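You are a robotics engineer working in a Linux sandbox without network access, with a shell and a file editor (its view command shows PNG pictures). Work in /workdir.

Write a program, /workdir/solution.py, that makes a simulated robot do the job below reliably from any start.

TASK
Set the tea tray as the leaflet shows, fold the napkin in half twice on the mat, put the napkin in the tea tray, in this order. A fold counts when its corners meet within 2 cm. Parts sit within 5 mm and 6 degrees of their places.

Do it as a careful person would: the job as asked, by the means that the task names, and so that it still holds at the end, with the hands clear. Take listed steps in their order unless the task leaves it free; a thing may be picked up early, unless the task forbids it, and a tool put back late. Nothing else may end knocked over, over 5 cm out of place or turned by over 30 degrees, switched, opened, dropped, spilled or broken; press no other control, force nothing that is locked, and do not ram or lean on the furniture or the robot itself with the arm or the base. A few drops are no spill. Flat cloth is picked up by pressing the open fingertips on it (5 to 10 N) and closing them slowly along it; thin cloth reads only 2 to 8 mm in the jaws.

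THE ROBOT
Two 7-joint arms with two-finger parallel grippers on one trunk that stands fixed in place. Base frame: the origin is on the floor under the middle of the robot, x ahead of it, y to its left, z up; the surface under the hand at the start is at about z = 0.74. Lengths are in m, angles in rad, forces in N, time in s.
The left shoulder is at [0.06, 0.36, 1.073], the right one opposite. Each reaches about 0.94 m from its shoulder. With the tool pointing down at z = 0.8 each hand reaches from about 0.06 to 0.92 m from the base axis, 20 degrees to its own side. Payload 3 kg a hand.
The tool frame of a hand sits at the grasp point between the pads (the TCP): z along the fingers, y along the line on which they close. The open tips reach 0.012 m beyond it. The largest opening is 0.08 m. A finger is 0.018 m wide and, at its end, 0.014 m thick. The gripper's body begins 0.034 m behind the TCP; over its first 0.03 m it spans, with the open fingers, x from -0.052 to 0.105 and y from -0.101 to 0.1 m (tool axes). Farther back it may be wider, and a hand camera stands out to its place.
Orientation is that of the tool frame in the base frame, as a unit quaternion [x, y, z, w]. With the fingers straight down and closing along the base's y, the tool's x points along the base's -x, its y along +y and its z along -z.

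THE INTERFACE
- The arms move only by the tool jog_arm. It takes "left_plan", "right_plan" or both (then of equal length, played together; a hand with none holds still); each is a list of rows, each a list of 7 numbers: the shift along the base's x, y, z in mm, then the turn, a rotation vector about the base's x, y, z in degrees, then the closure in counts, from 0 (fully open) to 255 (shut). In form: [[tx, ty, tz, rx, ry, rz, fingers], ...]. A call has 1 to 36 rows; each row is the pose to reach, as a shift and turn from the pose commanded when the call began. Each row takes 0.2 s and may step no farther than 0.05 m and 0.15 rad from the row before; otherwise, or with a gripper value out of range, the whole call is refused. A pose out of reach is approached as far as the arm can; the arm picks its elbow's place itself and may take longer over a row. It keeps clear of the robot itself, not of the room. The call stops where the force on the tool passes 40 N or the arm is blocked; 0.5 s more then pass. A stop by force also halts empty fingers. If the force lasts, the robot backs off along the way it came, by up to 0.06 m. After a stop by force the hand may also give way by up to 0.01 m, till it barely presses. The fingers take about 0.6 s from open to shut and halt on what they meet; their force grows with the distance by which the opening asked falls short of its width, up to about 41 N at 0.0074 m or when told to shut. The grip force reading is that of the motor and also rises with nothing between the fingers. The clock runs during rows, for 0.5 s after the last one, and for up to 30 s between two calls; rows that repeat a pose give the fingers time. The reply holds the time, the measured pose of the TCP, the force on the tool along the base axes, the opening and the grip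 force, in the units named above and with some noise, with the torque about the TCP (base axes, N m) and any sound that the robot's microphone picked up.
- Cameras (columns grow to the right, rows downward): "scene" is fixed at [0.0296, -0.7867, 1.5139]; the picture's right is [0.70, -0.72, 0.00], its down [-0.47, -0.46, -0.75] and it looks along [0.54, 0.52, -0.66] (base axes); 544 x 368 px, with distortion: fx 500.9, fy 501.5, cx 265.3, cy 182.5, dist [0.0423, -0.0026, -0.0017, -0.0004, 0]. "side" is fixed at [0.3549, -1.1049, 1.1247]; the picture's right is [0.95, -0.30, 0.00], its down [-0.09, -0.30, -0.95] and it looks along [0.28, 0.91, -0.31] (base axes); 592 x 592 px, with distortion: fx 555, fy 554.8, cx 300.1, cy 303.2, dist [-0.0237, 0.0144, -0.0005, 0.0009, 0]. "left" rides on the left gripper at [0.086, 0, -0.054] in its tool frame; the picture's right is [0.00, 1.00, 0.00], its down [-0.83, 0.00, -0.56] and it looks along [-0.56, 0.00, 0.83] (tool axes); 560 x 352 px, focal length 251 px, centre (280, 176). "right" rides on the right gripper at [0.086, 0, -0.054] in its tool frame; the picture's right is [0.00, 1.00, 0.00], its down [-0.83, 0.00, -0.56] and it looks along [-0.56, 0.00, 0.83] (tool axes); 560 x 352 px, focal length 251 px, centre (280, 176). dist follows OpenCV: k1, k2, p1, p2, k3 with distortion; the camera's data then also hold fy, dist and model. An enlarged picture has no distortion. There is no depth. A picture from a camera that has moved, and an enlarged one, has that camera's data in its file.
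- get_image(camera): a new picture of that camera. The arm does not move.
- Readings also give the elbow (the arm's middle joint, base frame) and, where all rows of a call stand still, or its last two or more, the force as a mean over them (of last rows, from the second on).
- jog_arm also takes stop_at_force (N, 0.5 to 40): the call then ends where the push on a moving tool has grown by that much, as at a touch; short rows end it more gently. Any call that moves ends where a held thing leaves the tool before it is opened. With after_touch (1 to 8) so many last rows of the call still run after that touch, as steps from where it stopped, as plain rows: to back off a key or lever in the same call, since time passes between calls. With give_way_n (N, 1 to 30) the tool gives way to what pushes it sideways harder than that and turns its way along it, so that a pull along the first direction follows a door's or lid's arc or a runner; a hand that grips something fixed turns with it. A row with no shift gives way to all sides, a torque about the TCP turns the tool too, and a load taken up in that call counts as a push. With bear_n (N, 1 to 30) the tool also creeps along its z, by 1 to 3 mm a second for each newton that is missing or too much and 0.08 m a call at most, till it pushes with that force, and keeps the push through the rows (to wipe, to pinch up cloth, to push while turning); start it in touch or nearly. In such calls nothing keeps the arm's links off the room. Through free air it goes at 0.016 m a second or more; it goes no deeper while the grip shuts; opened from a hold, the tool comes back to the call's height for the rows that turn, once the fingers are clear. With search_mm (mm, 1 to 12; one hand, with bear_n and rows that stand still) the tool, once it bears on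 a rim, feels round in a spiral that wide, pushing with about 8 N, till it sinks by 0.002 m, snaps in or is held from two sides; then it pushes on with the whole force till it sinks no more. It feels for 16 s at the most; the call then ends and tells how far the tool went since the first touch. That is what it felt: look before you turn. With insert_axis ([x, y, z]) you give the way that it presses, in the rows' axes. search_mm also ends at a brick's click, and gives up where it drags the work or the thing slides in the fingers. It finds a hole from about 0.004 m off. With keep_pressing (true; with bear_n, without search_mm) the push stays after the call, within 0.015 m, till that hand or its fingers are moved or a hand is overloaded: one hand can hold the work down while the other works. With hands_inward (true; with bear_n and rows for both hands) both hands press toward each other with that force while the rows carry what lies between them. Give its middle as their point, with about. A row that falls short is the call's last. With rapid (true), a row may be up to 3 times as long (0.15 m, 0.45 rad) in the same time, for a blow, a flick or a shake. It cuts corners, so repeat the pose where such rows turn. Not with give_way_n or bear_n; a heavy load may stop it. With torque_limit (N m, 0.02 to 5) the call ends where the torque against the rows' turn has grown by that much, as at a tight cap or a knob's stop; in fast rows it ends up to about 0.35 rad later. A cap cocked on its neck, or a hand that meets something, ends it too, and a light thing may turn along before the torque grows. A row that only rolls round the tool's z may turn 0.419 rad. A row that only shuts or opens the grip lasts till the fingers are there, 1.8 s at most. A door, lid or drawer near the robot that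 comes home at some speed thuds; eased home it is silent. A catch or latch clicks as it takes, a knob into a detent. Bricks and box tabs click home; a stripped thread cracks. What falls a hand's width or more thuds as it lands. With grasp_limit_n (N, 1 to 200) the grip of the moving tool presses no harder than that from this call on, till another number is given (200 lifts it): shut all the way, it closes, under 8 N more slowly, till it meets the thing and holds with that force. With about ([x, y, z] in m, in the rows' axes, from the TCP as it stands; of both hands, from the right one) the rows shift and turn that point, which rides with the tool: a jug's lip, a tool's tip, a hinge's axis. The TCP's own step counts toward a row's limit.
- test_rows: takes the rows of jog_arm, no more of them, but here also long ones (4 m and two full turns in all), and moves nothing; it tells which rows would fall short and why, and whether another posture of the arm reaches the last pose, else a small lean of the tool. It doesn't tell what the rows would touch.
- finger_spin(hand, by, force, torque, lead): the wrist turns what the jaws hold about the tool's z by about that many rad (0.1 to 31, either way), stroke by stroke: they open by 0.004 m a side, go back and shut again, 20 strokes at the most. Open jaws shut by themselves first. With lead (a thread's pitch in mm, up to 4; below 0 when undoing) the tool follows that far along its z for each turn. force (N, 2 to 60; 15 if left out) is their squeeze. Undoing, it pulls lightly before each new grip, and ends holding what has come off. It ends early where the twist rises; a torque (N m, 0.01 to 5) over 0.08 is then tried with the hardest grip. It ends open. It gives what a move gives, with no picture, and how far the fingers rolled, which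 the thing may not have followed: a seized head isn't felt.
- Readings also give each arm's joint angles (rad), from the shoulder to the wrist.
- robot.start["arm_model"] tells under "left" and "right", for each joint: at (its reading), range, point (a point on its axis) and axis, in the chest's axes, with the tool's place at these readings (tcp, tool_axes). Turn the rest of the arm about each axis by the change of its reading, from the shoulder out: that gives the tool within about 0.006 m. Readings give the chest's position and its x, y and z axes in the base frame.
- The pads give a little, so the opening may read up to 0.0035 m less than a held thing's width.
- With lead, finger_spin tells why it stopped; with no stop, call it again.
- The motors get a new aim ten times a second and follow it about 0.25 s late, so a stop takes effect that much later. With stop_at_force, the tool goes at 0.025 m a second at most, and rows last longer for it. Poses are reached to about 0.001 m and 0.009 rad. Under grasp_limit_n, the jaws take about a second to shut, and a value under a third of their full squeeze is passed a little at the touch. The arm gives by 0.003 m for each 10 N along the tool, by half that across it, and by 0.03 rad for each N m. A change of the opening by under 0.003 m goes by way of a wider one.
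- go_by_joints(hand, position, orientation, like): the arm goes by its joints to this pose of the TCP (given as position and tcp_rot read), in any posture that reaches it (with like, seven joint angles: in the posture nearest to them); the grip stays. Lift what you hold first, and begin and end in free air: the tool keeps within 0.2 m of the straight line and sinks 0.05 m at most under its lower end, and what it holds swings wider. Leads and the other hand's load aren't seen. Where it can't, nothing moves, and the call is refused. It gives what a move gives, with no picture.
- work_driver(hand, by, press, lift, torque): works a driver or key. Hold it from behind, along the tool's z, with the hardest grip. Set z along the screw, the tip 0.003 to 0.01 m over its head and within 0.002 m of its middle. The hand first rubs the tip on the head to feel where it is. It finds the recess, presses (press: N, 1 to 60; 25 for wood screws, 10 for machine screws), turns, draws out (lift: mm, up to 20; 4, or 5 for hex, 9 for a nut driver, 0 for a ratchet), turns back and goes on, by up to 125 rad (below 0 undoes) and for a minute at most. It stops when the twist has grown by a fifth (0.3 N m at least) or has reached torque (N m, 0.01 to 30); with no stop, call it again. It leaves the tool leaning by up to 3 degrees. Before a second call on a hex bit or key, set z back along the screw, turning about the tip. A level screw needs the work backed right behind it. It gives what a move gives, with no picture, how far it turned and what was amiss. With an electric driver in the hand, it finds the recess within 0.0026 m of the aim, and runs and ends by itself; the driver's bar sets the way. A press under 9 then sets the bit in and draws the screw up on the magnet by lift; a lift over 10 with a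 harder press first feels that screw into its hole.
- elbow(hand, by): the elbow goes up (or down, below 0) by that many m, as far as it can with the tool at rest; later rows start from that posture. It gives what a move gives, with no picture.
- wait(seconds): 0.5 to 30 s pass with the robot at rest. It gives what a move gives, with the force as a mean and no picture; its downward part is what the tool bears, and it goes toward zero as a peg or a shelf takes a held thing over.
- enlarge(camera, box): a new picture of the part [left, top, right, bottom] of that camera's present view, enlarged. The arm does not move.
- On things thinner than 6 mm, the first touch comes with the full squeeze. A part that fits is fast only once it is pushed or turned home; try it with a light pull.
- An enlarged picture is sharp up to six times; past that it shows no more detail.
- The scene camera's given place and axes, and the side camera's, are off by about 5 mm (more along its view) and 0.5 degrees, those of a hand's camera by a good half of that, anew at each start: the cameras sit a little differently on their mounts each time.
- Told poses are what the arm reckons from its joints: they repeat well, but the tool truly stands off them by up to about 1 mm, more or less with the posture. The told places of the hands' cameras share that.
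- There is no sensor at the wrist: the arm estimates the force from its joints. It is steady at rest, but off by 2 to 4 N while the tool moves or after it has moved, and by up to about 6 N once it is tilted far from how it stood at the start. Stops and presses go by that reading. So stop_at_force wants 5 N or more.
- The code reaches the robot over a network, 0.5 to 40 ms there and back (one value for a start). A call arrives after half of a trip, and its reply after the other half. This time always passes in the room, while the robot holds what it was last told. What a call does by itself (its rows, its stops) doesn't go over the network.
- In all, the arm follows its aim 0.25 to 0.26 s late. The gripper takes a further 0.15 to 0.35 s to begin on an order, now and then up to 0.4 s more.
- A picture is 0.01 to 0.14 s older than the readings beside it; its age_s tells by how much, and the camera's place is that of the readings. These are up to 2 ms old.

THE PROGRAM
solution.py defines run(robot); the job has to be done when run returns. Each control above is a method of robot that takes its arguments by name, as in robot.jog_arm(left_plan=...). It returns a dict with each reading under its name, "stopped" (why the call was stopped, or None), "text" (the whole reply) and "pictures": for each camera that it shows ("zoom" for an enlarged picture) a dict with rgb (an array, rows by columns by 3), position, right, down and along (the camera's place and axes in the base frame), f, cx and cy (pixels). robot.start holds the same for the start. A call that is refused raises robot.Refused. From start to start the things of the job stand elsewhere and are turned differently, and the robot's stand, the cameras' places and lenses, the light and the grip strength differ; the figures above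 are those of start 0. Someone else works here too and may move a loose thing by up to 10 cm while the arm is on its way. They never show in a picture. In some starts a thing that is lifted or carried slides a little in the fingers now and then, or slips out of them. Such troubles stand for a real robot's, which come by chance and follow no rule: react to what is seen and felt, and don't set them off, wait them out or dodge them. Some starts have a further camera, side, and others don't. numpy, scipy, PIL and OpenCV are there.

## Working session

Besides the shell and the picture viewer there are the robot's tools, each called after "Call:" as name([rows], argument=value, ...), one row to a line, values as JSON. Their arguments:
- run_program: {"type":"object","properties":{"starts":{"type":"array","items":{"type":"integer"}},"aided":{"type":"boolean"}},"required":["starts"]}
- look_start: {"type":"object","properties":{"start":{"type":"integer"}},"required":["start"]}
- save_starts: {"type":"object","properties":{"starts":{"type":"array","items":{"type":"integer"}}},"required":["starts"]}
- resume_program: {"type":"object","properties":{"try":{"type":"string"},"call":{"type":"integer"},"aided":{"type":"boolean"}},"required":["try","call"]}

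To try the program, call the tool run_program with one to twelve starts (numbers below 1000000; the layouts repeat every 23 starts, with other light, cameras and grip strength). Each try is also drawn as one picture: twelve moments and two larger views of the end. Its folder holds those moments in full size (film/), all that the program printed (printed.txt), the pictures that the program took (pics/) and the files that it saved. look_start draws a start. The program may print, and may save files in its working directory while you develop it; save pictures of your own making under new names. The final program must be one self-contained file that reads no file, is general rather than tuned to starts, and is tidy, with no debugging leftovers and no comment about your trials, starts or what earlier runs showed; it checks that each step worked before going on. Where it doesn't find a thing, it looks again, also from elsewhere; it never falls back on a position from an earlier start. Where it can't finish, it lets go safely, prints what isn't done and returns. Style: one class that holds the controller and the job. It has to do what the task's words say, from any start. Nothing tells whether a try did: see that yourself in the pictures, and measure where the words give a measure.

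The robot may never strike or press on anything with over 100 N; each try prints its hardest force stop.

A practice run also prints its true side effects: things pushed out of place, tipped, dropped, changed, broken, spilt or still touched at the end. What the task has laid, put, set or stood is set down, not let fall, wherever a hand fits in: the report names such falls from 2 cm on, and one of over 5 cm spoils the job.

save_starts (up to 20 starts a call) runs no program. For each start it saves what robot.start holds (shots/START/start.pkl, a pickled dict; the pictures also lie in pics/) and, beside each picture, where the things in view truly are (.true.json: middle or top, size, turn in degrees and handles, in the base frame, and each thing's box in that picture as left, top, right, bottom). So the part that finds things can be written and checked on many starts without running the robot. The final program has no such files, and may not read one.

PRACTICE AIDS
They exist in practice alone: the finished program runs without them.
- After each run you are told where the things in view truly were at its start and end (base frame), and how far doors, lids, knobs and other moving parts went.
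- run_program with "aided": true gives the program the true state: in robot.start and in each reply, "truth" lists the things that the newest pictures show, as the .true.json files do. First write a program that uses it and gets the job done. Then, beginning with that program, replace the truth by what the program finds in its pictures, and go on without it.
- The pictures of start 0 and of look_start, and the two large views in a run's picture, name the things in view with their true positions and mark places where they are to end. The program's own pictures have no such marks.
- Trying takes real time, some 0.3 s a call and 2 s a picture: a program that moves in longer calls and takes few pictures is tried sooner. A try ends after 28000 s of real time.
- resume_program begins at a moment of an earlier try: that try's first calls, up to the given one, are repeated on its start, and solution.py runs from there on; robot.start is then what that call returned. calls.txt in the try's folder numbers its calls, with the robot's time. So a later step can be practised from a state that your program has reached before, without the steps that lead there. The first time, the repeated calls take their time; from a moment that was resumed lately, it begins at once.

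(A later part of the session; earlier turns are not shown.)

```bash
cd /workdir; cat src/7_fold.py src/8_run.py
```

```text
    # ---------------------------------------------------------------- handling the napkin

    def lay(self, name, cloth, choices):
        """Pinches the napkin by the best of the choices, lifts it and lays it down.

        Returns None if no choice is in reach; else the plan, in which "done" tells whether it was carried out.
        """
        plan = self.plan_lay(name, choices)
        if not plan:
            return None
        lay, ways = LAYS[name], plan["ways"]
        above = {hand: self.within_reach(hand, shifted(way[0], z=0.095)) for hand, way in ways.items()}
        if not self.travel({**above, **plan["idle"]}, low=0.86):
            return None
        grips = {hand: self.aim_grip(lay, hold, hand, way[0], plan["grips"][hold, 2], cloth)
                 for hold, (hand, way) in enumerate(ways.items())}
        if None in grips.values():
            return plan
        if self.pinch(grips):
            rows = self.rows(self.aim, {hand: way[1:] for hand, way in ways.items()}, lay["speed"])
            if lay["exact"] and len(ways) == 2:
                planned, actual = (length(a[:2] - b[:2]) for a, b in ([way[0] for way in ways.values()], self.aim.values()))
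                rows = self.narrowed(rows, np.minimum(np.arange(len(rows["left"])) / 8, 1) * (planned - actual) / 2)
            plan["done"] = self.draw(rows)
        if plan["done"] and lay["covers"]:
            self.napkin = self.footprint(name, plan["site"])
        self.let_go(list(ways), plan["done"] * lay["leave"] * unit(plan["site"][2]), lay["press"])
        return plan

    def aim_grip(self, lay, hold, hand, down, yaw, cloth):
        """Corrects a planned pinch by a close look; returns how it is to be made, or None if the napkin has been moved."""
        near = self.flatten(self.picture(hand), down[:2], 0.2)
        offset = self.offset(cloth, near, down[:2], lay["exact"])
        if offset is None:
            return None
        down, inward = shifted(down, offset), yaw + 90 * lay["sweep"]
        if lay["depths"]:
            tilt = np.radians(down[4:6] @ unit(inward))
            bearing = 0.012 * np.sin(tilt) - 0.009 * np.clip(tilt / 0.12, -1, 1)
            down[:2] = self.border(near, down[:2] + 0.02 * unit(inward), inward + 180) + (lay["depths"][hold] - bearing) * unit(inward)
        sweep = lay["sweep"] * lay["opening"] / 2000 * unit(inward)
        down = shifted(down, -sweep)
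        pads = placed(down[[0, 1, 3]], [(0, side * (0.005 + lay["opening"] / 2000), 0) for side in (-1, 1)])
        bare = not lay["exact"] and not (self.read(near, pads[None, :, :2])[..., 0] > 0.5).any()
        return dict(down=down, sweep=sweep, bare=bare, thin=lay["thin"][hold], thick=lay["thick"])

    @staticmethod
    def narrowed(rows, by):
        """The rows of both hands, each hand brought that much nearer to the other."""
        inward = normed(rows["right"][:, :2] - rows["left"][:, :2]) * np.reshape(by, (-1, 1))
        return {hand: shifted(own, SIDE[hand] * inward) for hand, own in rows.items()}

    def draw(self, rows):
        """Carries the cloth along the rows; tells whether it got to the end.

        It goes on after a slide, and with the hands nearer together if the cloth is taut; after a bump or a loss it goes back.
        """
        reached = 0
        for _ in range(6):
            stopped = self.play({hand: own[reached:] for hand, own in rows.items()})
            holding = min(map(self.width, rows)) > 0.0006
            if not stopped:
                return holding
            reached += np.argmin(sum(length(own[reached:, :3] - self.aim[hand][:3]) for hand, own in rows.items()))
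            across = normed(self.aim["right"][:3] - self.aim["left"][:3])
            taut = len(rows) == 2 and min(SIDE[hand] * across @ self.now[hand + "_force"] for hand in rows) > 4
            if taut:
                rows = self.narrowed(rows, 0.018)
            self.move({hand: [own[reached]] for hand, own in rows.items()}, 0.1)
            if not holding or not (taut or "left the tool" in stopped):
                break
        self.play({hand: own[reached::-1] for hand, own in rows.items()})
        return False

    def offset(self, cloth, near, at, exact):
        """How far from `at` a close view shows that spot of the napkin; None if the napkin has been moved."""
        steps = np.arange(-0.045, 0.046, 0.003)
        offsets = np.stack(grid(steps, steps), -1)
        shows, red = np.nan_to_num(self.read(cloth, at + offsets[None])[0]).T
        score, place = self.fit_patch(near, vec(*at, 0), offsets, red, shows, ((0.006, 2), (0.0012, 0.5)))
        if score > 0.55:
            return place[:2] - at
        there = np.nanmean(self.read(near, at + 0.3 * offsets[None])[..., 0]) > 0.3
        return np.zeros(2) if there and not exact else None

    def skimming(self, poses, gap):
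        """The poses at the height where the fingertips pass that far above the mat."""
        along, across = (np.radians(abs((poses[..., 4:6] * unit(poses[..., 3] + turn)).sum(-1))) for turn in (0, 90))
        tips = 0.012 * np.cos(np.hypot(along, across)) + 0.009 * np.sin(along) + (0.014 + poses[..., 6] / 2000) * np.sin(across)
        return shifted(poses, z=MAT_Z + tips + gap - poses[..., 2])

    def pinch(self, grips):
        """Presses the open fingers on the cloth, closes them along it and lifts a little; tells whether all grips are sound.

        Hands whose pads stand astride a narrow end, on the bare mat, close just above it.
        """
        shares = np.r_[0, np.linspace(0, 1, 8), 1, 1, 1]
        for attempt in range(3):
            downs = {hand: shifted(grip["down"], opening=grip["down"][6] + 4 * attempt) for hand, grip in grips.items()}
            self.move({hand: [self.skimming(down, gap) for gap in (0.05, 0.012)[min(attempt, 1):]] for hand, down in downs.items()}, 0.1)
            for hand, down in downs.items():
                self.touch(hand, self.skimming(down, 0.0015 - 0.0004 * attempt if grips[hand]["bare"] else -0.003)[2], 5)
            rows = {hand: shifted(self.aim[hand], shares[:, None] * grips[hand]["sweep"], opening=(1 - shares) * down[6])
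                    for hand, down in downs.items()}
            pressing = {hand: own for hand, own in rows.items() if not grips[hand]["bare"]}
            if pressing and not self.play(pressing, bear_n=7, insert_axis=[0, 0, -1], grasp_limit_n=200):
                rows = {hand: own for hand, own in rows.items() if hand not in pressing}
            for hand, own in rows.items():
                own[:, 2] = max(self.aim[hand][2], self.skimming(own[0], 0.0007)[2])
                own[:, 6] = np.minimum(own[:, 6], 1000 * self.width(hand))
            if rows:
                self.play(rows, grasp_limit_n=200)
            self.move({hand: [shifted(self.aim[hand], z=0.012)] for hand in grips}, 0.03)
            grips = {hand: grip for hand, grip in grips.items() if not grip["thin"] < self.width(hand) < grip["thick"]}
            if not grips:
                return True
            self.move({hand: [self.skimming(self.aim[hand], 0.002)] for hand in grips}, 0.05)
            self.play({hand: shifted(self.aim[hand], opening=shares * downs[hand][6]) for hand in grips})
        return False

    def let_go(self, hands, shift, press):
        """Opens the hands, if asked to with the tips on the cloth so that they spread its pleat, and takes them up."""
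        shares = np.r_[np.linspace(0, 1, 6), 1]
        rows = {hand: shifted(self.aim[hand], shares[:, None] * shift, opening=46 * shares) for hand in hands}
        if press:
            rows = {hand: self.skimming(own, 0.0009) for hand, own in rows.items()}
            self.move({hand: [own[0]] for hand, own in rows.items()}, 0.03)
        if self.play(rows):
            self.set_fingers(dict.fromkeys(hands, 46))
        self.rise(hands, 0.09)

    def stroke(self, lines):
        """Slides shut fingertips over the cloth along one line of points or two at once; tells whether they reach."""
        yaw, tilt = grid(np.arange(0, 360, 15), (0, 11, 22, 32, -12, -24, -34, -44))
        options = []
        for hands in itertools.permutations(HANDS, len(lines)):
            ways, costs = {hand: self.rest(hand) for hand in HANDS}, np.zeros((1, 1))
            for hand, (start, *more) in zip(hands, lines):
                yaws = self.handy(hand, start, yaw)
                poses = pose(np.array([start, start, *more])[:, None], PINCH_Z, yaws, tilt[:, None] * unit(yaws), 0)
                poses[0, :, 2] += 0.06
                arm = start - SHOULDER[hand][:2]
                jam = 0.33 * (normed(np.diff([start, *more], axis=0)) @ arm).max() / (arm @ arm)
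                own = (self.crowding(self.slack({hand: poses}).min(0)) + 0.0002 * tilt ** 2 + 1.5 * max(jam - 0.5, 0)
                       + 0.0005 * abs(yaws - self.rest(hand)[3]) - 0.2 * SIDE[hand] * start[1])
                best = np.expand_dims(np.argsort(own)[:20], HANDS.index(OTHER[hand]))
                ways[hand], costs = poses[:, best], costs + own[best]
            costs = costs + self.crowding(self.slack(ways, apart=0.04 * (len(lines) == 1)).min(0))
            ways = dict(zip(HANDS, np.broadcast_arrays(*ways.values())))
            best = np.unravel_index(costs.argmin(), costs.shape)
            options.append((costs[best], {hand: ways[hand][(slice(None), *best)] for hand in hands}))
        cost, ways = min(options, key=lambda option: option[0])
        if cost > 1.2 or not self.travel({hand: ways[hand][0] if hand in ways else self.rest(hand) for hand in HANDS}):
            return False
        self.move({hand: [self.skimming(way[1], 0.009)] for hand, way in ways.items()}, 0.1)
        for hand, way in ways.items():
            self.touch(hand, self.skimming(way[1], -0.005)[2], 5)
        self.move({hand: shifted(self.aim[hand], (way[2:] - way[1])[:, :2]) for hand, way in ways.items()}, 0.04,
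                  bear_n=5, insert_axis=[0, 0, -1])
        self.rise(list(ways), 0.06)
        return True

    # ---------------------------------------------------------------- spreading the napkin out

    def halve(self):
        """Works the napkin open till it lies flat, and makes the first fold; returns that fold or None."""
        strokes, stretched, last, tried = 0, [], None, 0
        for _ in range(30):
            cloth = self.look_at_napkin()
            share = cloth["area"] / NAPKIN ** 2
            edges = self.middles(cloth) if share > max(0.97 - 0.03 * tried, 0.83) else []
            if edges:
                plan, fold = self.fold_first(cloth, edges)
                if fold:
                    return fold
                if plan or self.recentre(cloth):
                    continue
            if share > 0.7 and strokes < (7 if share > 0.93 else 4 if last == "square" or share > 0.88 else 2):
                strokes, tried = strokes + 1, tried + 1
                if self.smooth(cloth, stretched) or self.recentre(cloth):
                    continue
            if last == "sheet" and self.part_layers(cloth):
                last = None
                continue
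            strokes, stretched = 0, []
            last = next((name for name, choices in self.ways_to_open(cloth) if self.lay(name, cloth, choices)), None)
        return None

    def smooth(self, cloth, stretched):
        """Pulls the worse diagonal long from both ends; one that is in `stretched` already is dragged by its better end."""
        quad = self.quad(cloth)
        good, bad = min((sorted(quad[first::2], key=lambda tip: -tip["score"]) for first in (0, 1)),
                        key=lambda ends: length(ends[0]["at"] - ends[1]["at"]) + 0.02 * ends[1]["score"])
        way, short = normed(good["at"] - bad["at"]), max(0.467 - length(good["at"] - bad["at"]), 0)
        a, b = (tip["at"] + 0.022 * tip["inward"] for tip in (good, bad))
        if all(abs(way @ done) < 0.7 for done in stretched):
            stretched.append(way)
            pull = (short / 2 + 0.008) * way
            options = [[(a, a + (1 + share) * pull), (b, b - (1 - share) * pull)] for share in (0, -1, 1)]
        else:
            stretched.clear()
            pull = min(0.1, 2 * short + 0.025) * way
            options = [[(a, a + pull)], [(a, a + 0.6 * pull)], [(b, b - pull)]]
        return any(map(self.stroke, options))

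    def free_corner(self, cloth, tip):
        """Lifts the cloth behind a tip, so that a corner that is tucked under it drops out, and lays it down trailing."""
        inward = normed(cloth["inside"].mean(0) - tip["at"])
        return self.lay("corner", cloth, [(0, vec(*(tip["at"] + 0.06 * inward), heading(inward) + 90)[None])])

    def recentre(self, cloth):
        """Drags a napkin that lies open to the place where the hands work on it best."""
        site = self.sites("sheet")[0][0]
        starts = np.array([tip["at"] + 0.03 * tip["inward"] for tip in self.quad(cloth)])
        arms = starts - starts.mean(0)
        ends = self.footprint("sheet", site).mean(0) + arms @ axes(wrap(site[2] + 45 - heading(arms[0] - arms[2]), 0, 90))
        lines = sorted(zip(starts, ends), key=lambda line: (line[0] - line[1]) @ (line[0] - starts.mean(0)))
        return length(ends - starts).max() > 0.025 and (self.stroke(lines[:2]) or self.stroke(lines[:1]))

    def triangle(self, cloth):
        """The two ends of the outline's longest span and the point farthest from it, each with the way into the cloth."""
        inside = cloth["inside"]
        hull = cv2.convexHull(inside.astype(np.float32))[:, 0].astype(float)
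        spans = length(hull[:, None] - hull)
        ends = hull[list(np.unravel_index(spans.argmax(), spans.shape))]
        heights = abs((hull - ends[0]) @ unit(heading(ends[1] - ends[0]) + 90))
        tips = [dict(at=tip, inward=normed(inside[length(inside - tip) < 0.05].mean(0) - tip)) for tip in (*ends, hull[heights.argmax()])]
        return tips, spans.max() > 0.39, heights.max() > 0.17

    def part_layers(self, cloth):
        """Where the napkin is doubled along a diagonal, draws the upper tip off the lower one."""
        (_, _, apex), long, high = self.triangle(cloth)
        start = apex["at"] + 0.055 * apex["inward"]
        return long and high and cloth["area"] < 0.6 * NAPKIN ** 2 and self.stroke([(start, start - 0.08 * apex["inward"])])

    def ways_to_open(self, cloth):
        """The lays that may open the napkin further, the most promising first, each with its choices of grips."""
        def grip(tip):
            inward = normed(tip["edges"].sum(0)) if "edges" in tip else tip["inward"]
            return vec(*(tip["at"] + 0.036 * inward), heading(inward))

        corners = [dict(corner, cost=4 * (0.9 - corner["score"])) for corner in cloth["corners"] if corner["score"] > 0.68]
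        pairs = []
        for mixed, plain in itertools.permutations(corners, 2):
            differ = mixed["begins"] != plain["begins"]
            if np.ptp(mixed["begins"]) > 0 and differ.sum() == 1 and length(mixed["at"] - plain["at"]) < NAPKIN + 0.02:
                pairs.append((mixed["cost"] + plain["cost"], (mixed, plain) if differ[1] else (plain, mixed)))
        tips, long, high = self.triangle(cloth)
        if long:
            ends = np.array([tip["at"] for tip in tips[:2]])
            sides = [corner for corner in corners if 0.12 < min(length(corner["at"] - ends)) and max(length(corner["at"] - ends)) < NAPKIN + 0.02]
            for side, end in itertools.product(sides or [dict(tips[2], cost=0.6)] * int(high), tips[:2]):
                bulk_on_right = (end["at"] - side["at"]) @ unit(grip(side)[2] + 90) > 0
                pairs.append((side["cost"] + 0.4, (side, end) if bulk_on_right else (end, side)))
        if cloth["area"] > 0.55 * NAPKIN ** 2:
            quad, pairs, choices = self.quad(cloth), [], []
            for index in range(4):
                before, a, b, after = (quad[index - back] for back in (3, 2, 1, 0))
                cost = 4 * (0.9 - max(a["score"], b["score"])) + 1.5 * (0.9 - min(a["score"], b["score"])) + 12 * abs(0.32 - length(a["at"] - b["at"]))
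                along = normed(b["at"] - a["at"])
                sides = normed(after["at"] - b["at"]), normed(before["at"] - a["at"])
                pairs.append((cost, (b, a)))
                choices.append((cost, np.array([[*(tip["at"] + 0.024 * (side - sign * along)), heading(side) + 90 * sign]
                                                for tip, side, sign in zip((b, a), sides, (1, -1))])))
            if cloth["area"] > 0.66 * NAPKIN ** 2:
                yield "square", choices
        yield "sheet", [(cost, np.array([grip(tip) for tip in pair])) for cost, pair in sorted(pairs, key=lambda pair: pair[0])[:4]]
        if long:
            yield "triangle", [(0, np.array([grip(tip) for tip in pair])) for pair in (tips[:2], tips[1::-1])]
        yield "rope", [(tip.get("cost", 1.5), grip(tip)[None]) for tip in corners + tips]
        inner = cloth["inside"][np.argsort(length(cloth["inside"] - vec(0.55, self.mat[1])))[len(cloth["inside"]) // 20]]
        yield "rope", [(0, vec(*inner, yaw)[None]) for yaw in (0, 60, 120)]

    # ---------------------------------------------------------------- folding the napkin

    def fold_first(self, cloth, edges):
        """Lifts the flat napkin by the middles of two opposite edges and lays it down doubled; returns plan and fold.

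        The grips are a little off the middle, so that the lower layer shows and the next pinch can take both.
        """
        options = [option for a, b, begins in edges for option in ((a, b, self.next_corner(begins, 2)), (b, a, begins))]
        choices = [(0, np.array([placed(left, (0.0045, 0.022, 90)), placed(right, (-0.0045, 0.022, 90))])) for left, right, _ in options]
        plan = self.lay("first", cloth, choices)
        if not plan or not plan["done"]:
            return plan, None
        begins = next(option[2] for option, (_, grips) in zip(options, choices) if grips is plan["grips"])
        return plan, dict(facing=plan["site"][2], begins=begins, long=NAPKIN)

    def trim(self, fold):
        """Pulls the top layer of the doubled napkin till its corners fit and the lower edge shows; tells if it made a stroke."""
        frame, shown, aside = axes(fold["facing"]), -fold["gaps"][:, 0], fold["gaps"][1, 1]
        worse = 0 if shown[0] > shown[2] else 2
        if abs(aside) > 0.007:
            index = 0 if aside > 0 else 2
            inside, pull = 0.024, (min(0.004 - shown[index], 0), aside)
        elif shown[worse] > 0.011:
            index, inside, pull = worse, 0.024, (0.004 - shown[worse], 0)
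        elif shown[1] > 0.013:
            index, inside, pull = 1, 0.024, (0.009 - shown[1], 0)
        elif shown[1] < 0.007:
            index, inside, pull = 1, 0.1, (0.014 - shown[1], 0)
        else:
            return False
        start = fold["tops"][index] + vec(inside, 0.024 * (index - 1)) @ frame
        return self.stroke([(start, start + vec(*pull) @ frame)])

    def quarter(self, fold):
        """Lifts the doubled napkin by the middles of its fold and of its open edge and lays it down; returns the fold or None."""
        for attempt in range(9):
            fold = self.read_fold(self.look_at_napkin(), fold)
            if not fold:
                return None
            if attempt < 6 and self.trim(fold):
                continue
            cloth, facing = fold["cloth"], fold["facing"]
            begins, frame = self.next_corner(fold["begins"], -1), axes(facing)
            _, far = self.fit_plaid(cloth, vec(*(fold["tops"][1] + NAPKIN / 2 * frame[0]), facing - 90), begins,
                                    (-0.033, 0.033), (-0.06, -0.024), 0.009)
            near = fold["tops"][1] + vec(0.02, fold["gaps"][1, 1] / 2) @ frame
            grips = np.array([[*(self.border(cloth, far[:2] - 0.04 * frame[0], facing) - 0.013 * frame[0]), facing + 180],
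                              [*(self.border(cloth, near, facing + 180) + 0.009 * frame[0]), facing]])
            plan = self.lay("second", cloth, [(0, grips + vec(*(0.002 * frame[1]), 0))])
            if not plan:
                return None
            if plan["done"]:
                return dict(facing=plan["site"][2], begins=begins, long=NAPKIN / 2)
        return None

    def stow(self, fold):
        """Takes the folded napkin by the middle of its last fold and lays it in the tray; returns the fold or None."""
        for _ in range(4):
            fold = self.read_fold(self.look_at_napkin(), fold)
            if not fold:
                return None
            cloth, facing = fold["cloth"], fold["facing"]
            nose = self.border(cloth, fold["tops"][::2].mean(0) + 0.125 * unit(facing), facing)
            plan = self.lay("carry", cloth, [(0, vec(*(nose - 0.029 * unit(facing)), facing + 90)[None])])
            if plan and plan["done"]:
                return self.read_fold(self.look_at_napkin(), dict(fold, facing=plan["site"][2]))
        return None

    def place_napkin(self):
        fold = self.halve()
        fold = fold and self.quarter(fold)
        fold = fold and self.stow(fold)

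    def run(self):
        self.survey()
        self.set_tray()
        self.place_napkin()


def run(robot):
    TeaTrayJob(robot).run()
```

```bash
cd /workdir; cat src/6_cloth_see.py src/7_cloth.py
```

```text
    # ---------------------------------------------------------------- seeing the napkin

    def flatten(self, picture, centre, half):
        """The picture laid on the mat: where it shows the napkin, and how red that is there."""
        points = self.plane(centre, (half, half), CELL, CLOTH_Z)
        shows = self.sample(picture, self.napkin_pixels(picture), points)
        red = self.sample(picture, np.clip(picture["colour"][..., 0] + 0.1, 0, 0.9), points)
        return dict(points=points[..., :2], layers=np.dstack([shows, red]))

    def look_at_napkin(self, hands=HANDS, height=0.48):
        """A view of the whole napkin from above, with its outline and the corners that lie clear."""
        for attempt in range(6):
            if not len(self.napkin):
                self.search(attempt)
                continue
            middle = (self.napkin.min(0) + self.napkin.max(0)) / 2
            ring = unit(np.arange(0, 360, 15))
            cover = self.napkin[np.argmax(self.napkin @ ring.T, 0)] + (0.05 + 0.02 * attempt) * ring
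            cloth = self.flatten(self.view(hands, middle, cover, height + 0.025 * attempt), middle, 0.4)
            shows = cloth["layers"][..., 0]
            pieces = self.blobs((shows > 0.5) & (self.room(at_height(cloth["points"], 0.78), ["tray"]) > 0.004), 1500)
            self.napkin = cloth["points"][pieces[0]][::40] if pieces else np.zeros((0, 2))
            if not pieces:
                continue
            if attempt >= 2 or not (self.morph(pieces[0], cv2.MORPH_DILATE, 3) & np.isnan(shows)).any():
                return self.describe(cloth, ndimage.binary_fill_holes(pieces[0]))
        raise RuntimeError("the napkin was not found")

    def describe(self, cloth, mask):
        shows = cloth["layers"][..., 0]
        shows[...] = np.where(np.isnan(shows), np.nan, mask)
        cloth.update(inside=cloth["points"][mask], area=mask.sum() * CELL ** 2, tips=self.tips(cloth))
        corners = [self.fit_corner(cloth, *tip) for tip in cloth["tips"]]
        cloth["corners"] = []
        for corner in sorted(corners, key=lambda corner: -corner["score"]):
            if corner["score"] > 0.55 and all(length(corner["at"] - other["at"]) > 0.02 for other in cloth["corners"]):
                cloth["corners"].append(corner)
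        return cloth

    @staticmethod
    def quad(cloth):
        """The four points of the outline that span the most, anticlockwise: place, way into the cloth and score as a corner."""
        inside = cloth["inside"]
        hull = cv2.convexHull(inside.astype(np.float32))[:, 0].astype(float)
        cross = np.outer(hull[:, 0], hull[:, 1]) - np.outer(hull[:, 1], hull[:, 0])
        triangles = cross[:, :, None] + cross[None] + cross.T[:, None]
        i, j = np.unravel_index(np.argmax(triangles.max(2) - triangles.min(2)), cross.shape)
        result = []
        for tip in hull[[i, triangles[i, j].argmin(), j, triangles[i, j].argmax()]]:
            near = [corner for corner in cloth["corners"] if length(corner["at"] - tip) < 0.14 * (corner["score"] - 0.45)]
            inward = normed(inside[length(inside - tip) < 0.04].mean(0) - tip)
            result.append(dict(near[0], inward=normed(near[0]["edges"].sum(0))) if near else dict(at=tip, inward=inward, score=0.4))
        return result

    def tips(self, cloth):
        """The points at which the outline juts out, each with the direction that leads into the cloth."""
        shows, radius = cloth["layers"][..., 0], int(0.024 / CELL)
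        mask = shows > 0.5
        disc = cv2.getStructuringElement(cv2.MORPH_ELLIPSE, (2 * radius + 1,) * 2) / (np.pi * radius ** 2)
        share = cv2.filter2D(np.nan_to_num(shows), -1, disc)
        rim = mask & ~self.morph(mask, cv2.MORPH_ERODE, 1) & (share < 0.4)
        inside, tips = cloth["points"][mask], []
        for point in cloth["points"][rim][np.argsort(share[rim])]:
            if all(length(point - tip) > 0.025 for tip, _ in tips):
                tips.append((point, normed(inside[length(inside - point) < 0.04].mean(0) - point)))
        return tips[:12]

    @staticmethod
    def read(cloth, points):
        """The view's layers at points of the mat, given as rows by columns."""
        cells = ((points - cloth["points"][0, 0]) / CELL).astype(np.float32)
        return cv2.remap(cloth["layers"], cells[..., 1], cells[..., 0], cv2.INTER_LINEAR, borderValue=(np.nan,) * 4)

    @staticmethod
    def plaid(material):
        """How red the napkin is at these places, measured from its white corner."""
        white = np.clip(0.5 + (PLAID / 6 - abs(wrap(material - PLAID / 6, 0, PLAID))) / 0.003, 0, 1)
        return (1 - 0.7 * white[..., 0]) * (1 - 0.7 * white[..., 1])

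    def fit_patch(self, cloth, place, offsets, red, inside, stages):
        """Moves a patch, given as offsets from a place (x, y, angle), to where it fits best: (score, place)."""
        known = np.isfinite(inside)
        plain = inside > 0.5
        red = normed(red[plain] - red[plain].mean())
        for reach, swing in stages:
            places = place + np.stack(grid(*[np.linspace(-r, r, 7) for r in (*np.broadcast_to(reach, 2), swing)]), -1)
            places[:, :2] = place[:2] + (places[:, :2] - place[:2]) @ axes(place[2])
            points = places[:, None, :2] + offsets[:, :1] * unit(places[:, 2])[:, None] + offsets[:, 1:] * unit(places[:, 2] + 90)[:, None]
            shows, seen = np.moveaxis(self.read(cloth, points), -1, 0)
            seen = np.nan_to_num(seen[:, plain], nan=0.45)
            wrong = np.nan_to_num(abs(shows - inside), nan=0.3)
            scores = normed(seen - seen.mean(1, keepdims=True)) @ red - wrong[:, plain].mean(1)
            if (known & ~plain).any():
                scores -= 0.8 * wrong[:, known & ~plain].mean(1)
            place = places[np.argmax(scores)]
        return scores.max(), place

    def fit_corner(self, cloth, tip, inward):
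        """The napkin's corner that fits a tip best: its place, its two edges and where in the plaid they begin."""
        steps = np.r_[-0.009, -0.006, -0.003, np.arange(0.002, 0.047, 0.003)]
        offsets = np.stack(grid(steps, steps), -1)
        inside = (offsets > 0).all(1).astype(float)
        fits = []
        for begins in itertools.product((0, PLAID / 3), repeat=2):
            fits.append((*self.fit_patch(cloth, vec(*tip, heading(inward) - 45), offsets, self.plaid(offsets + begins), inside,
                                         ((0.006, 21), (0.002, 6))), begins))
        score, place, begins = max(fits, key=lambda fit: fit[0])
        return dict(score=score, at=place[:2], edges=axes(place[2]), begins=vec(*begins))

    def fit_plaid(self, cloth, place, begins, along, across, reach):
        """Moves a place (x, y, angle) that stands for a corner of the plaid till the checks in a box beside it fit."""
        offsets = np.stack(grid(np.arange(*along, 0.003), np.arange(*across, 0.003)), -1)
        return self.fit_patch(cloth, place, offsets, self.plaid(offsets + begins), np.ones(len(offsets)),
                              ((reach, 9), (0.003, 3), (0.001, 1)))

    @staticmethod
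    def next_corner(begins, steps=1):
        """Where in the plaid the edges begin at the corner that comes so many steps later, anticlockwise."""
        for _ in range(steps % 4):
            begins = vec(begins[1], PLAID / 3 - begins[0])
        return begins

    def border(self, cloth, start, way):
        """The point at which a strip that leads that way from the start leaves the cloth."""
        along, aside = np.arange(0, 0.07, 0.0005), np.linspace(-0.012, 0.012, 9)
        strip = start + aside[:, None, None] * unit(way + 90) + along[:, None] * unit(way)
        return start + 0.0005 * np.median(np.nansum(self.read(cloth, strip)[..., 0], 1)) * unit(way)

    def middles(self, cloth):
        """The middles of opposite edges that lie flat, found by counting the checks from a clear corner.

        Each entry holds both middles (x, y, the edge's direction) and where in the plaid the first edge begins.
        """
        found = []
        for corner, back in itertools.product([tip for tip in self.quad(cloth) if tip["score"] > 0.8], (0, 1)):
            begins, places = self.next_corner(corner["begins"], -back), [vec(*corner["at"], heading(corner["edges"][0]) - 90 * back)]
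            for along, across in [(checks * (1 - 2 * back), 0) for checks in (1.0, 2.0, 2.0)] + [(0, 2.0)] * 5:
                score, place = self.fit_plaid(cloth, placed(places[-1], (along * PLAID, across * PLAID, 0)), begins, (-0.03, 0.03),
                                              (-0.042, -0.006) if across else (0.006, 0.042), 0.006)
                if score < 0.6:
                    break
                places.append(place)
            else:
                pair = places[3], places[-1] + vec(0, 0, 180)
                misses = [length(self.border(cloth, placed(place, (0, 0.03, 0))[:2], place[2] - 90) - place[:2]) for place in pair]
                central = length((pair[0] + pair[1])[:2] / 2 - cloth["inside"].mean(0)) < 0.028
                if central and max(misses) < 0.0045 and all(length(place[:2] - other[0][:2]) > 0.05 for place in pair for other in found):
                    found.append((*pair, begins))
        return found

    def read_fold(self, cloth, fold):
        """Measures a folded napkin, given roughly which way its fold faces and how its top layer's plaid begins.

        Returns None if it hasn't that shape. Else the fold gains, for the left end, the middle and the right end
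        of the open edge: the top layer's places there, and the gaps (along, aside) to the layer under it.
        """
        tips = np.array([tip["at"] for tip in self.quad(cloth)])
        tips = np.roll(tips, -np.argmax(tips @ unit(fold["facing"] + 45)), 0)
        sides = np.roll(tips, -1, 0) - tips
        if (abs(length(sides) - np.tile([NAPKIN / 2, fold["long"]], 2)) > 0.045).any():
            return None
        facing = heading(sides[3] - sides[1] + (sides[2] - sides[0]) @ axes(90)) - 90
        frame, tops, gaps, scores, widths = axes(facing), [], [], [], []
        for index, side in ((1, 1), (2, -1)):
            inner = tips[index] + vec(0.03, -0.03 * side) @ frame
            outer = self.border(cloth, inner, facing + 180) + self.border(cloth, inner, facing + 90 * side) - inner
            score, top = self.fit_plaid(cloth, vec(*(outer + vec(0.01, -0.008 * side) @ frame), facing + 90 * (index - 2)),
                                        self.next_corner(fold["begins"], index - 2), (0.004, 0.046), (0.004, 0.046), 0.012)
            own = top[2] - 90 * (index - 2)
            inner = top[:2] + vec(0.022, -0.022 * side) @ axes(own)
            gaps.append([(length(self.border(cloth, inner, own + turn) - inner) - 0.023) * sign for turn, sign in ((180, -1), (90 * side, side))])
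            widths.append(2 * (self.border(cloth, top[:2] + vec(0.125, -0.045 * side) @ frame, facing) - top[:2]) @ frame[0] - NAPKIN)
            tops.append(top[:2])
            scores.append(score)
        _, middle = self.fit_plaid(cloth, vec(*np.mean(tops, 0), facing - 90), self.next_corner(fold["begins"], -1),
                                   (-0.033, 0.033), (0.004, 0.04), 0.011)
        inner = middle[:2] + 0.022 * frame[0]
        aside = gaps[0][1] + gaps[1][1]
        gaps.insert(1, [0.023 - length(self.border(cloth, inner, facing + 180) - inner), aside])
        tops.insert(1, middle[:2])
        return dict(fold, facing=facing, tops=np.array(tops), gaps=np.array(gaps), widths=vec(*widths), scores=vec(*scores), cloth=cloth)


    # ---------------------------------------------------------------- planning a lay

    def assignments(self, name):
        """The ways to give the holds of a lay to the hands."""
        return [(self.tray_hand,)] if name == "carry" else list(itertools.permutations(HANDS, len(LAYS[name]["holds"])))

    @staticmethod
    def handy(hand, xy, yaw):
        """The yaw, taken round to where the wrist has its range at that place."""
        return wrap(yaw, heading(xy - SHOULDER[hand][:2]) - 45 * SIDE[hand])

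    @staticmethod
    def crowding(room, wanted=0.015):
        return 20 * np.maximum(wanted - room, 0) + 200 * np.maximum(min(wanted, 0) - room, 0)

    def pinches(self, name, hold, hand, grips, wanted=0.015):
        """The poses, by flip and tilt, in which the hand can take the grips (x, y, yaw), and what each costs."""
        lay, xy = LAYS[name], grips[..., None, None, :2]
        tilts, flips = vec(*lay["tilts"][hold]), vec(*lay["flips"])[:, None]
        yaw = self.handy(hand, xy, grips[..., None, None, 2] + flips)
        poses = pose(xy, PINCH_Z, yaw, tilts[:, None] * unit(yaw), lay["opening"])
        return poses, self.crowding(self.slack({hand: poses}), wanted) + 0.0002 * ((tilts - tilts[0]) ** 2 + flips)

    def footprint(self, name, sites):
        """Points of the napkin as it lies after the lay at these sites."""
        back, front, half = LAYS[name]["covers"]
        x, y = grid(np.linspace(back, front, 5), np.linspace(-half, half, 5))
        return placed(sites[..., None, :], np.c_[x, y, 0 * x])[..., :2]

    def sites(self, name):
        """The best frames (x, y, yaw) for a lay, with their costs: on the mat, clear of things, good for the next grips."""
        lay = LAYS[name]
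        to_end = (-np.mean(lay["covers"][:2]), 0, 0)
        if name == "carry":
            return placed(placed(self.tray, [[*COMPARTMENT, turn] for turn in (90, -90)]), to_end), np.zeros(2)
        if name not in self.best_sites:
            x, y, yaw = grid(np.linspace(-0.12, 0.08, 11), np.linspace(-0.15, 0.15, 11), np.arange(0, 360, 15))
            sites = placed(placed(self.mat, np.c_[x, y, yaw]), to_end)
            cloth = self.footprint(name, sites)
            overhang = np.maximum((abs((cloth - self.mat[:2]) @ axes(self.mat[2]).T) - self.mat_half).max(-1) + 0.015, 0)
            off_table = np.maximum(self.table[0] - cloth, cloth - self.table[1]).max(-1)
            room = np.minimum(self.room(at_height(cloth, CLOTH_Z + 0.01)), -off_table).min(-1)
            costs = ((6 if lay["exact"] else 2) * (overhang.max(-1) + 3 * overhang.mean(-1))
                     + 0.5 * self.crowding(room, 0.04) + 0.3 * np.hypot(x, y))
            best = np.argsort(costs)[:1500]
            sites, costs = sites[best], costs[best] + self.strain(name, sites[best])
            best = np.argsort(costs)[:600]
            sites, costs = sites[best], costs[best]
            costs += 1.5 * np.concatenate([self.ease(lay["then"][0], placed(some[:, None], lay["then"][1:]))
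                                           for some in np.array_split(sites, 12)])
            best = np.argsort(costs)[:200]
            self.best_sites[name] = sites[best], costs[best] - self.strain(name, sites[best])
        return self.best_sites[name]

    def strain(self, name, sites):
        """What the hardest end of the lay's way costs the hands at each site."""
        lay, costs = LAYS[name], {}
        ends = vec(lay["way"][0], lay["way"][-1])
        for (hold, (aside, yaw)), hand in itertools.product(enumerate(lay["holds"]), HANDS):
            places = placed(sites[:, None, None], [(x, aside, yaw) for x in ends[:, 0]])
            yaws = self.handy(hand, places[..., :2], places[..., 2] + vec(*lay["flips"])[:, None])
            costs[hold, hand] = self.leaned(hand, pose(places, ends[:, 1], yaws), lay["tilts"][hold][:1])[1].max(-1).min(-1)
        return np.min([sum(costs[pair] for pair in enumerate(hands)) for hands in self.assignments(name)], 0)

    def ease(self, name, grips):
        """What it costs to take each of these sets of grips with room to spare."""
        return np.min([self.first_poses(name, hands, grips, 0.028)[1].min((-1, -2)) for hands in self.assignments(name)], 0)

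    def leaned(self, hand, poses, tilts):
        """The poses, each with the lean that suits it best, and what they cost; near the mat level tips are best."""
        along = [tilt * unit(poses[..., 3]) for tilt in tilts]
        outward = normed(poses[..., :2] - SHOULDER[hand][:2])
        leans = np.stack(along + [along[0] + angle * outward for angle in (12, 22, 32, 44)], -2)
        options = pose(poses[..., None, :2], poses[..., None, 2], poses[..., None, 3], leans, 0)
        uneven = abs((leans * unit(options[..., 3] + 90)).sum(-1)) * (options[..., 2] < 0.78)
        costs = self.crowding(self.slack({hand: options})) + 0.0001 * length(leans - along[0][..., None, :]) ** 2 + 0.02 * uneven
        return pick_along(options, costs.argmin(-1)), costs.min(-1)

    def plan_lay(self, name, choices):
        """The best of the choices (cost, grips) for a lay: its site and each hand's poses from the pinch on; or None."""
        lay, options = LAYS[name], []
        for (cost, grips), hands in itertools.product(choices, self.assignments(name)):
            sites, site_costs = self.sites(name) if lay["covers"] else (placed(grips, (0, lay["way"][0][0], -90)), np.zeros(1))
            starts, start_costs = self.first_poses(name, hands, grips)
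            if start_costs.min() > 1.2:
                continue
            swing = wrap(sites[:, 2] - 90 - heading(grips[-1, :2] - grips[0, :2])) if len(hands) == 2 else 0 * site_costs
            totals, ways = (cost + site_costs + 2e-5 * swing ** 2)[:, None, None] + start_costs, []
            for hold, hand in enumerate(hands):
                aside, yaw = lay["holds"][hold]
                aside = np.sign(aside) * min(abs(aside), length(grips[0, :2] - grips[-1, :2]) / 2 + lay["widen"])
                places = placed(sites[:, None], [(x, aside, yaw) for x, _ in lay["way"]])[:, None]
                twist = wrap(sites[:, 2] + yaw - grips[hold, 2] - swing)
                first = starts[hand][:, 0, 3] if hold == 0 else starts[hand][0, :, 3]
                yaws = (first + (swing + twist)[:, None])[..., None]
                if len(hands) == 1:
                    yaws = self.handy(hand, places[..., -1:, :2], yaws)
                way, costs = self.leaned(hand, pose(places, vec(*lay["way"])[:, 1], yaws), lay["tilts"][hold])
                totals = totals + np.expand_dims(costs.max(-1), 2 - hold)
                ways.append(way)
            if len(hands) == 2:
                room = self.slack(dict(zip(hands, (ways[0][:, :, None], ways[1][:, None]))))
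                totals += self.crowding(room.min(-1), 0.008)
            else:
                totals -= 0.4 * SIDE[hands[0]] * (sites[:, 1, None, None] + grips[0, 1])
            for site, *flips in np.transpose(np.unravel_index(np.argsort(totals, None)[:8], totals.shape)):
                options.append((totals[(site, *flips)], sites[site], grips,
                                {hand: [starts[hand][tuple(flips)], *ways[hold][site, flips[hold]]] for hold, hand in enumerate(hands)}))
        plans = []
        for cost, site, grips, ways in sorted(options, key=lambda option: option[0])[:16]:
            ways = self.lifted(name, ways)
            rows = self.rows({hand: way[0] for hand, way in ways.items()}, ways, 0.1, 30)
            idle = {OTHER[hand]: self.aside(OTHER[hand], own) for hand, own in rows.items() if len(rows) == 1}
            cost += self.crowding(self.slack({**rows, **idle}).min(), 0.005)
            plans.append(dict(cost=cost, site=site, grips=grips, ways=ways, idle=idle, done=False))
        return min((plan for plan in plans if plan["cost"] < 7), key=lambda plan: plan["cost"], default=None)

    def first_poses(self, name, hands, grips, wanted=0.015):
        """The best poses for taking the grips, and their costs, by the flip of the first hand and of the second."""
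        poses, costs = {}, 0
        for hold, hand in enumerate(hands):
            own, own_costs = self.pinches(name, hold, hand, grips[..., hold, :], wanted)
            others = (-3, -1) if hold == 0 else (-4, -2)
            poses[hand] = np.expand_dims(own, (others[0] - 1, others[1] - 1))
            costs = costs + np.expand_dims(own_costs, others)
        shape = (*costs.shape[:-2], -1)
        together = self.crowding(self.between(*(self.arm(hand, own) for hand, own in poses.items())), 0.004) if len(hands) == 2 else 0
        poses = {hand: np.broadcast_to(own, (*costs.shape, 7)).reshape(*shape, 7) for hand, own in poses.items()}
        costs = (costs + together).reshape(shape)
        return {hand: pick_along(own, costs.argmin(-1)) for hand, own in poses.items()}, costs.min(-1)

    def lifted(self, name, ways):
        """The ways with the poses that lead from the pinch up to where the napkin hangs, turning about the hands' middle."""
        ends = np.array([way[:2] for way in ways.values()])
        middles, spans = ends[..., :2].mean(0), ends[0, :, :2] - ends[-1, :, :2]
        swing = wrap(heading(spans[1]) - heading(spans[0]))
        shares = vec(0, 0, 0.2, 0.4, 0.6, 0.8)
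        heights = vec(0.2, 0.9, 1, 1, 1, 1) if LAYS[name]["exact"] else vec(0.1, 0.4, 0.7, 0.9, 1, 1)
        line = np.interp(shares, (0, 1), length(spans))[:, None] * unit(heading(spans[0]) + shares * swing)
        result = {}
        for hold, (hand, way) in enumerate(ways.items()):
            xy = middles[0] + shares[:, None] * (middles[1] - middles[0]) + (0.5 - hold) * line
            poses = pose(xy, way[0][2] + heights * (way[1][2] - way[0][2]), way[0][3] + shares * (way[1][3] - way[0][3]))
            result[hand] = np.array([way[0], *self.leaned(hand, poses, [way[0][4:6] @ unit(way[0][3])])[0], *way[1:]])
        return result
```

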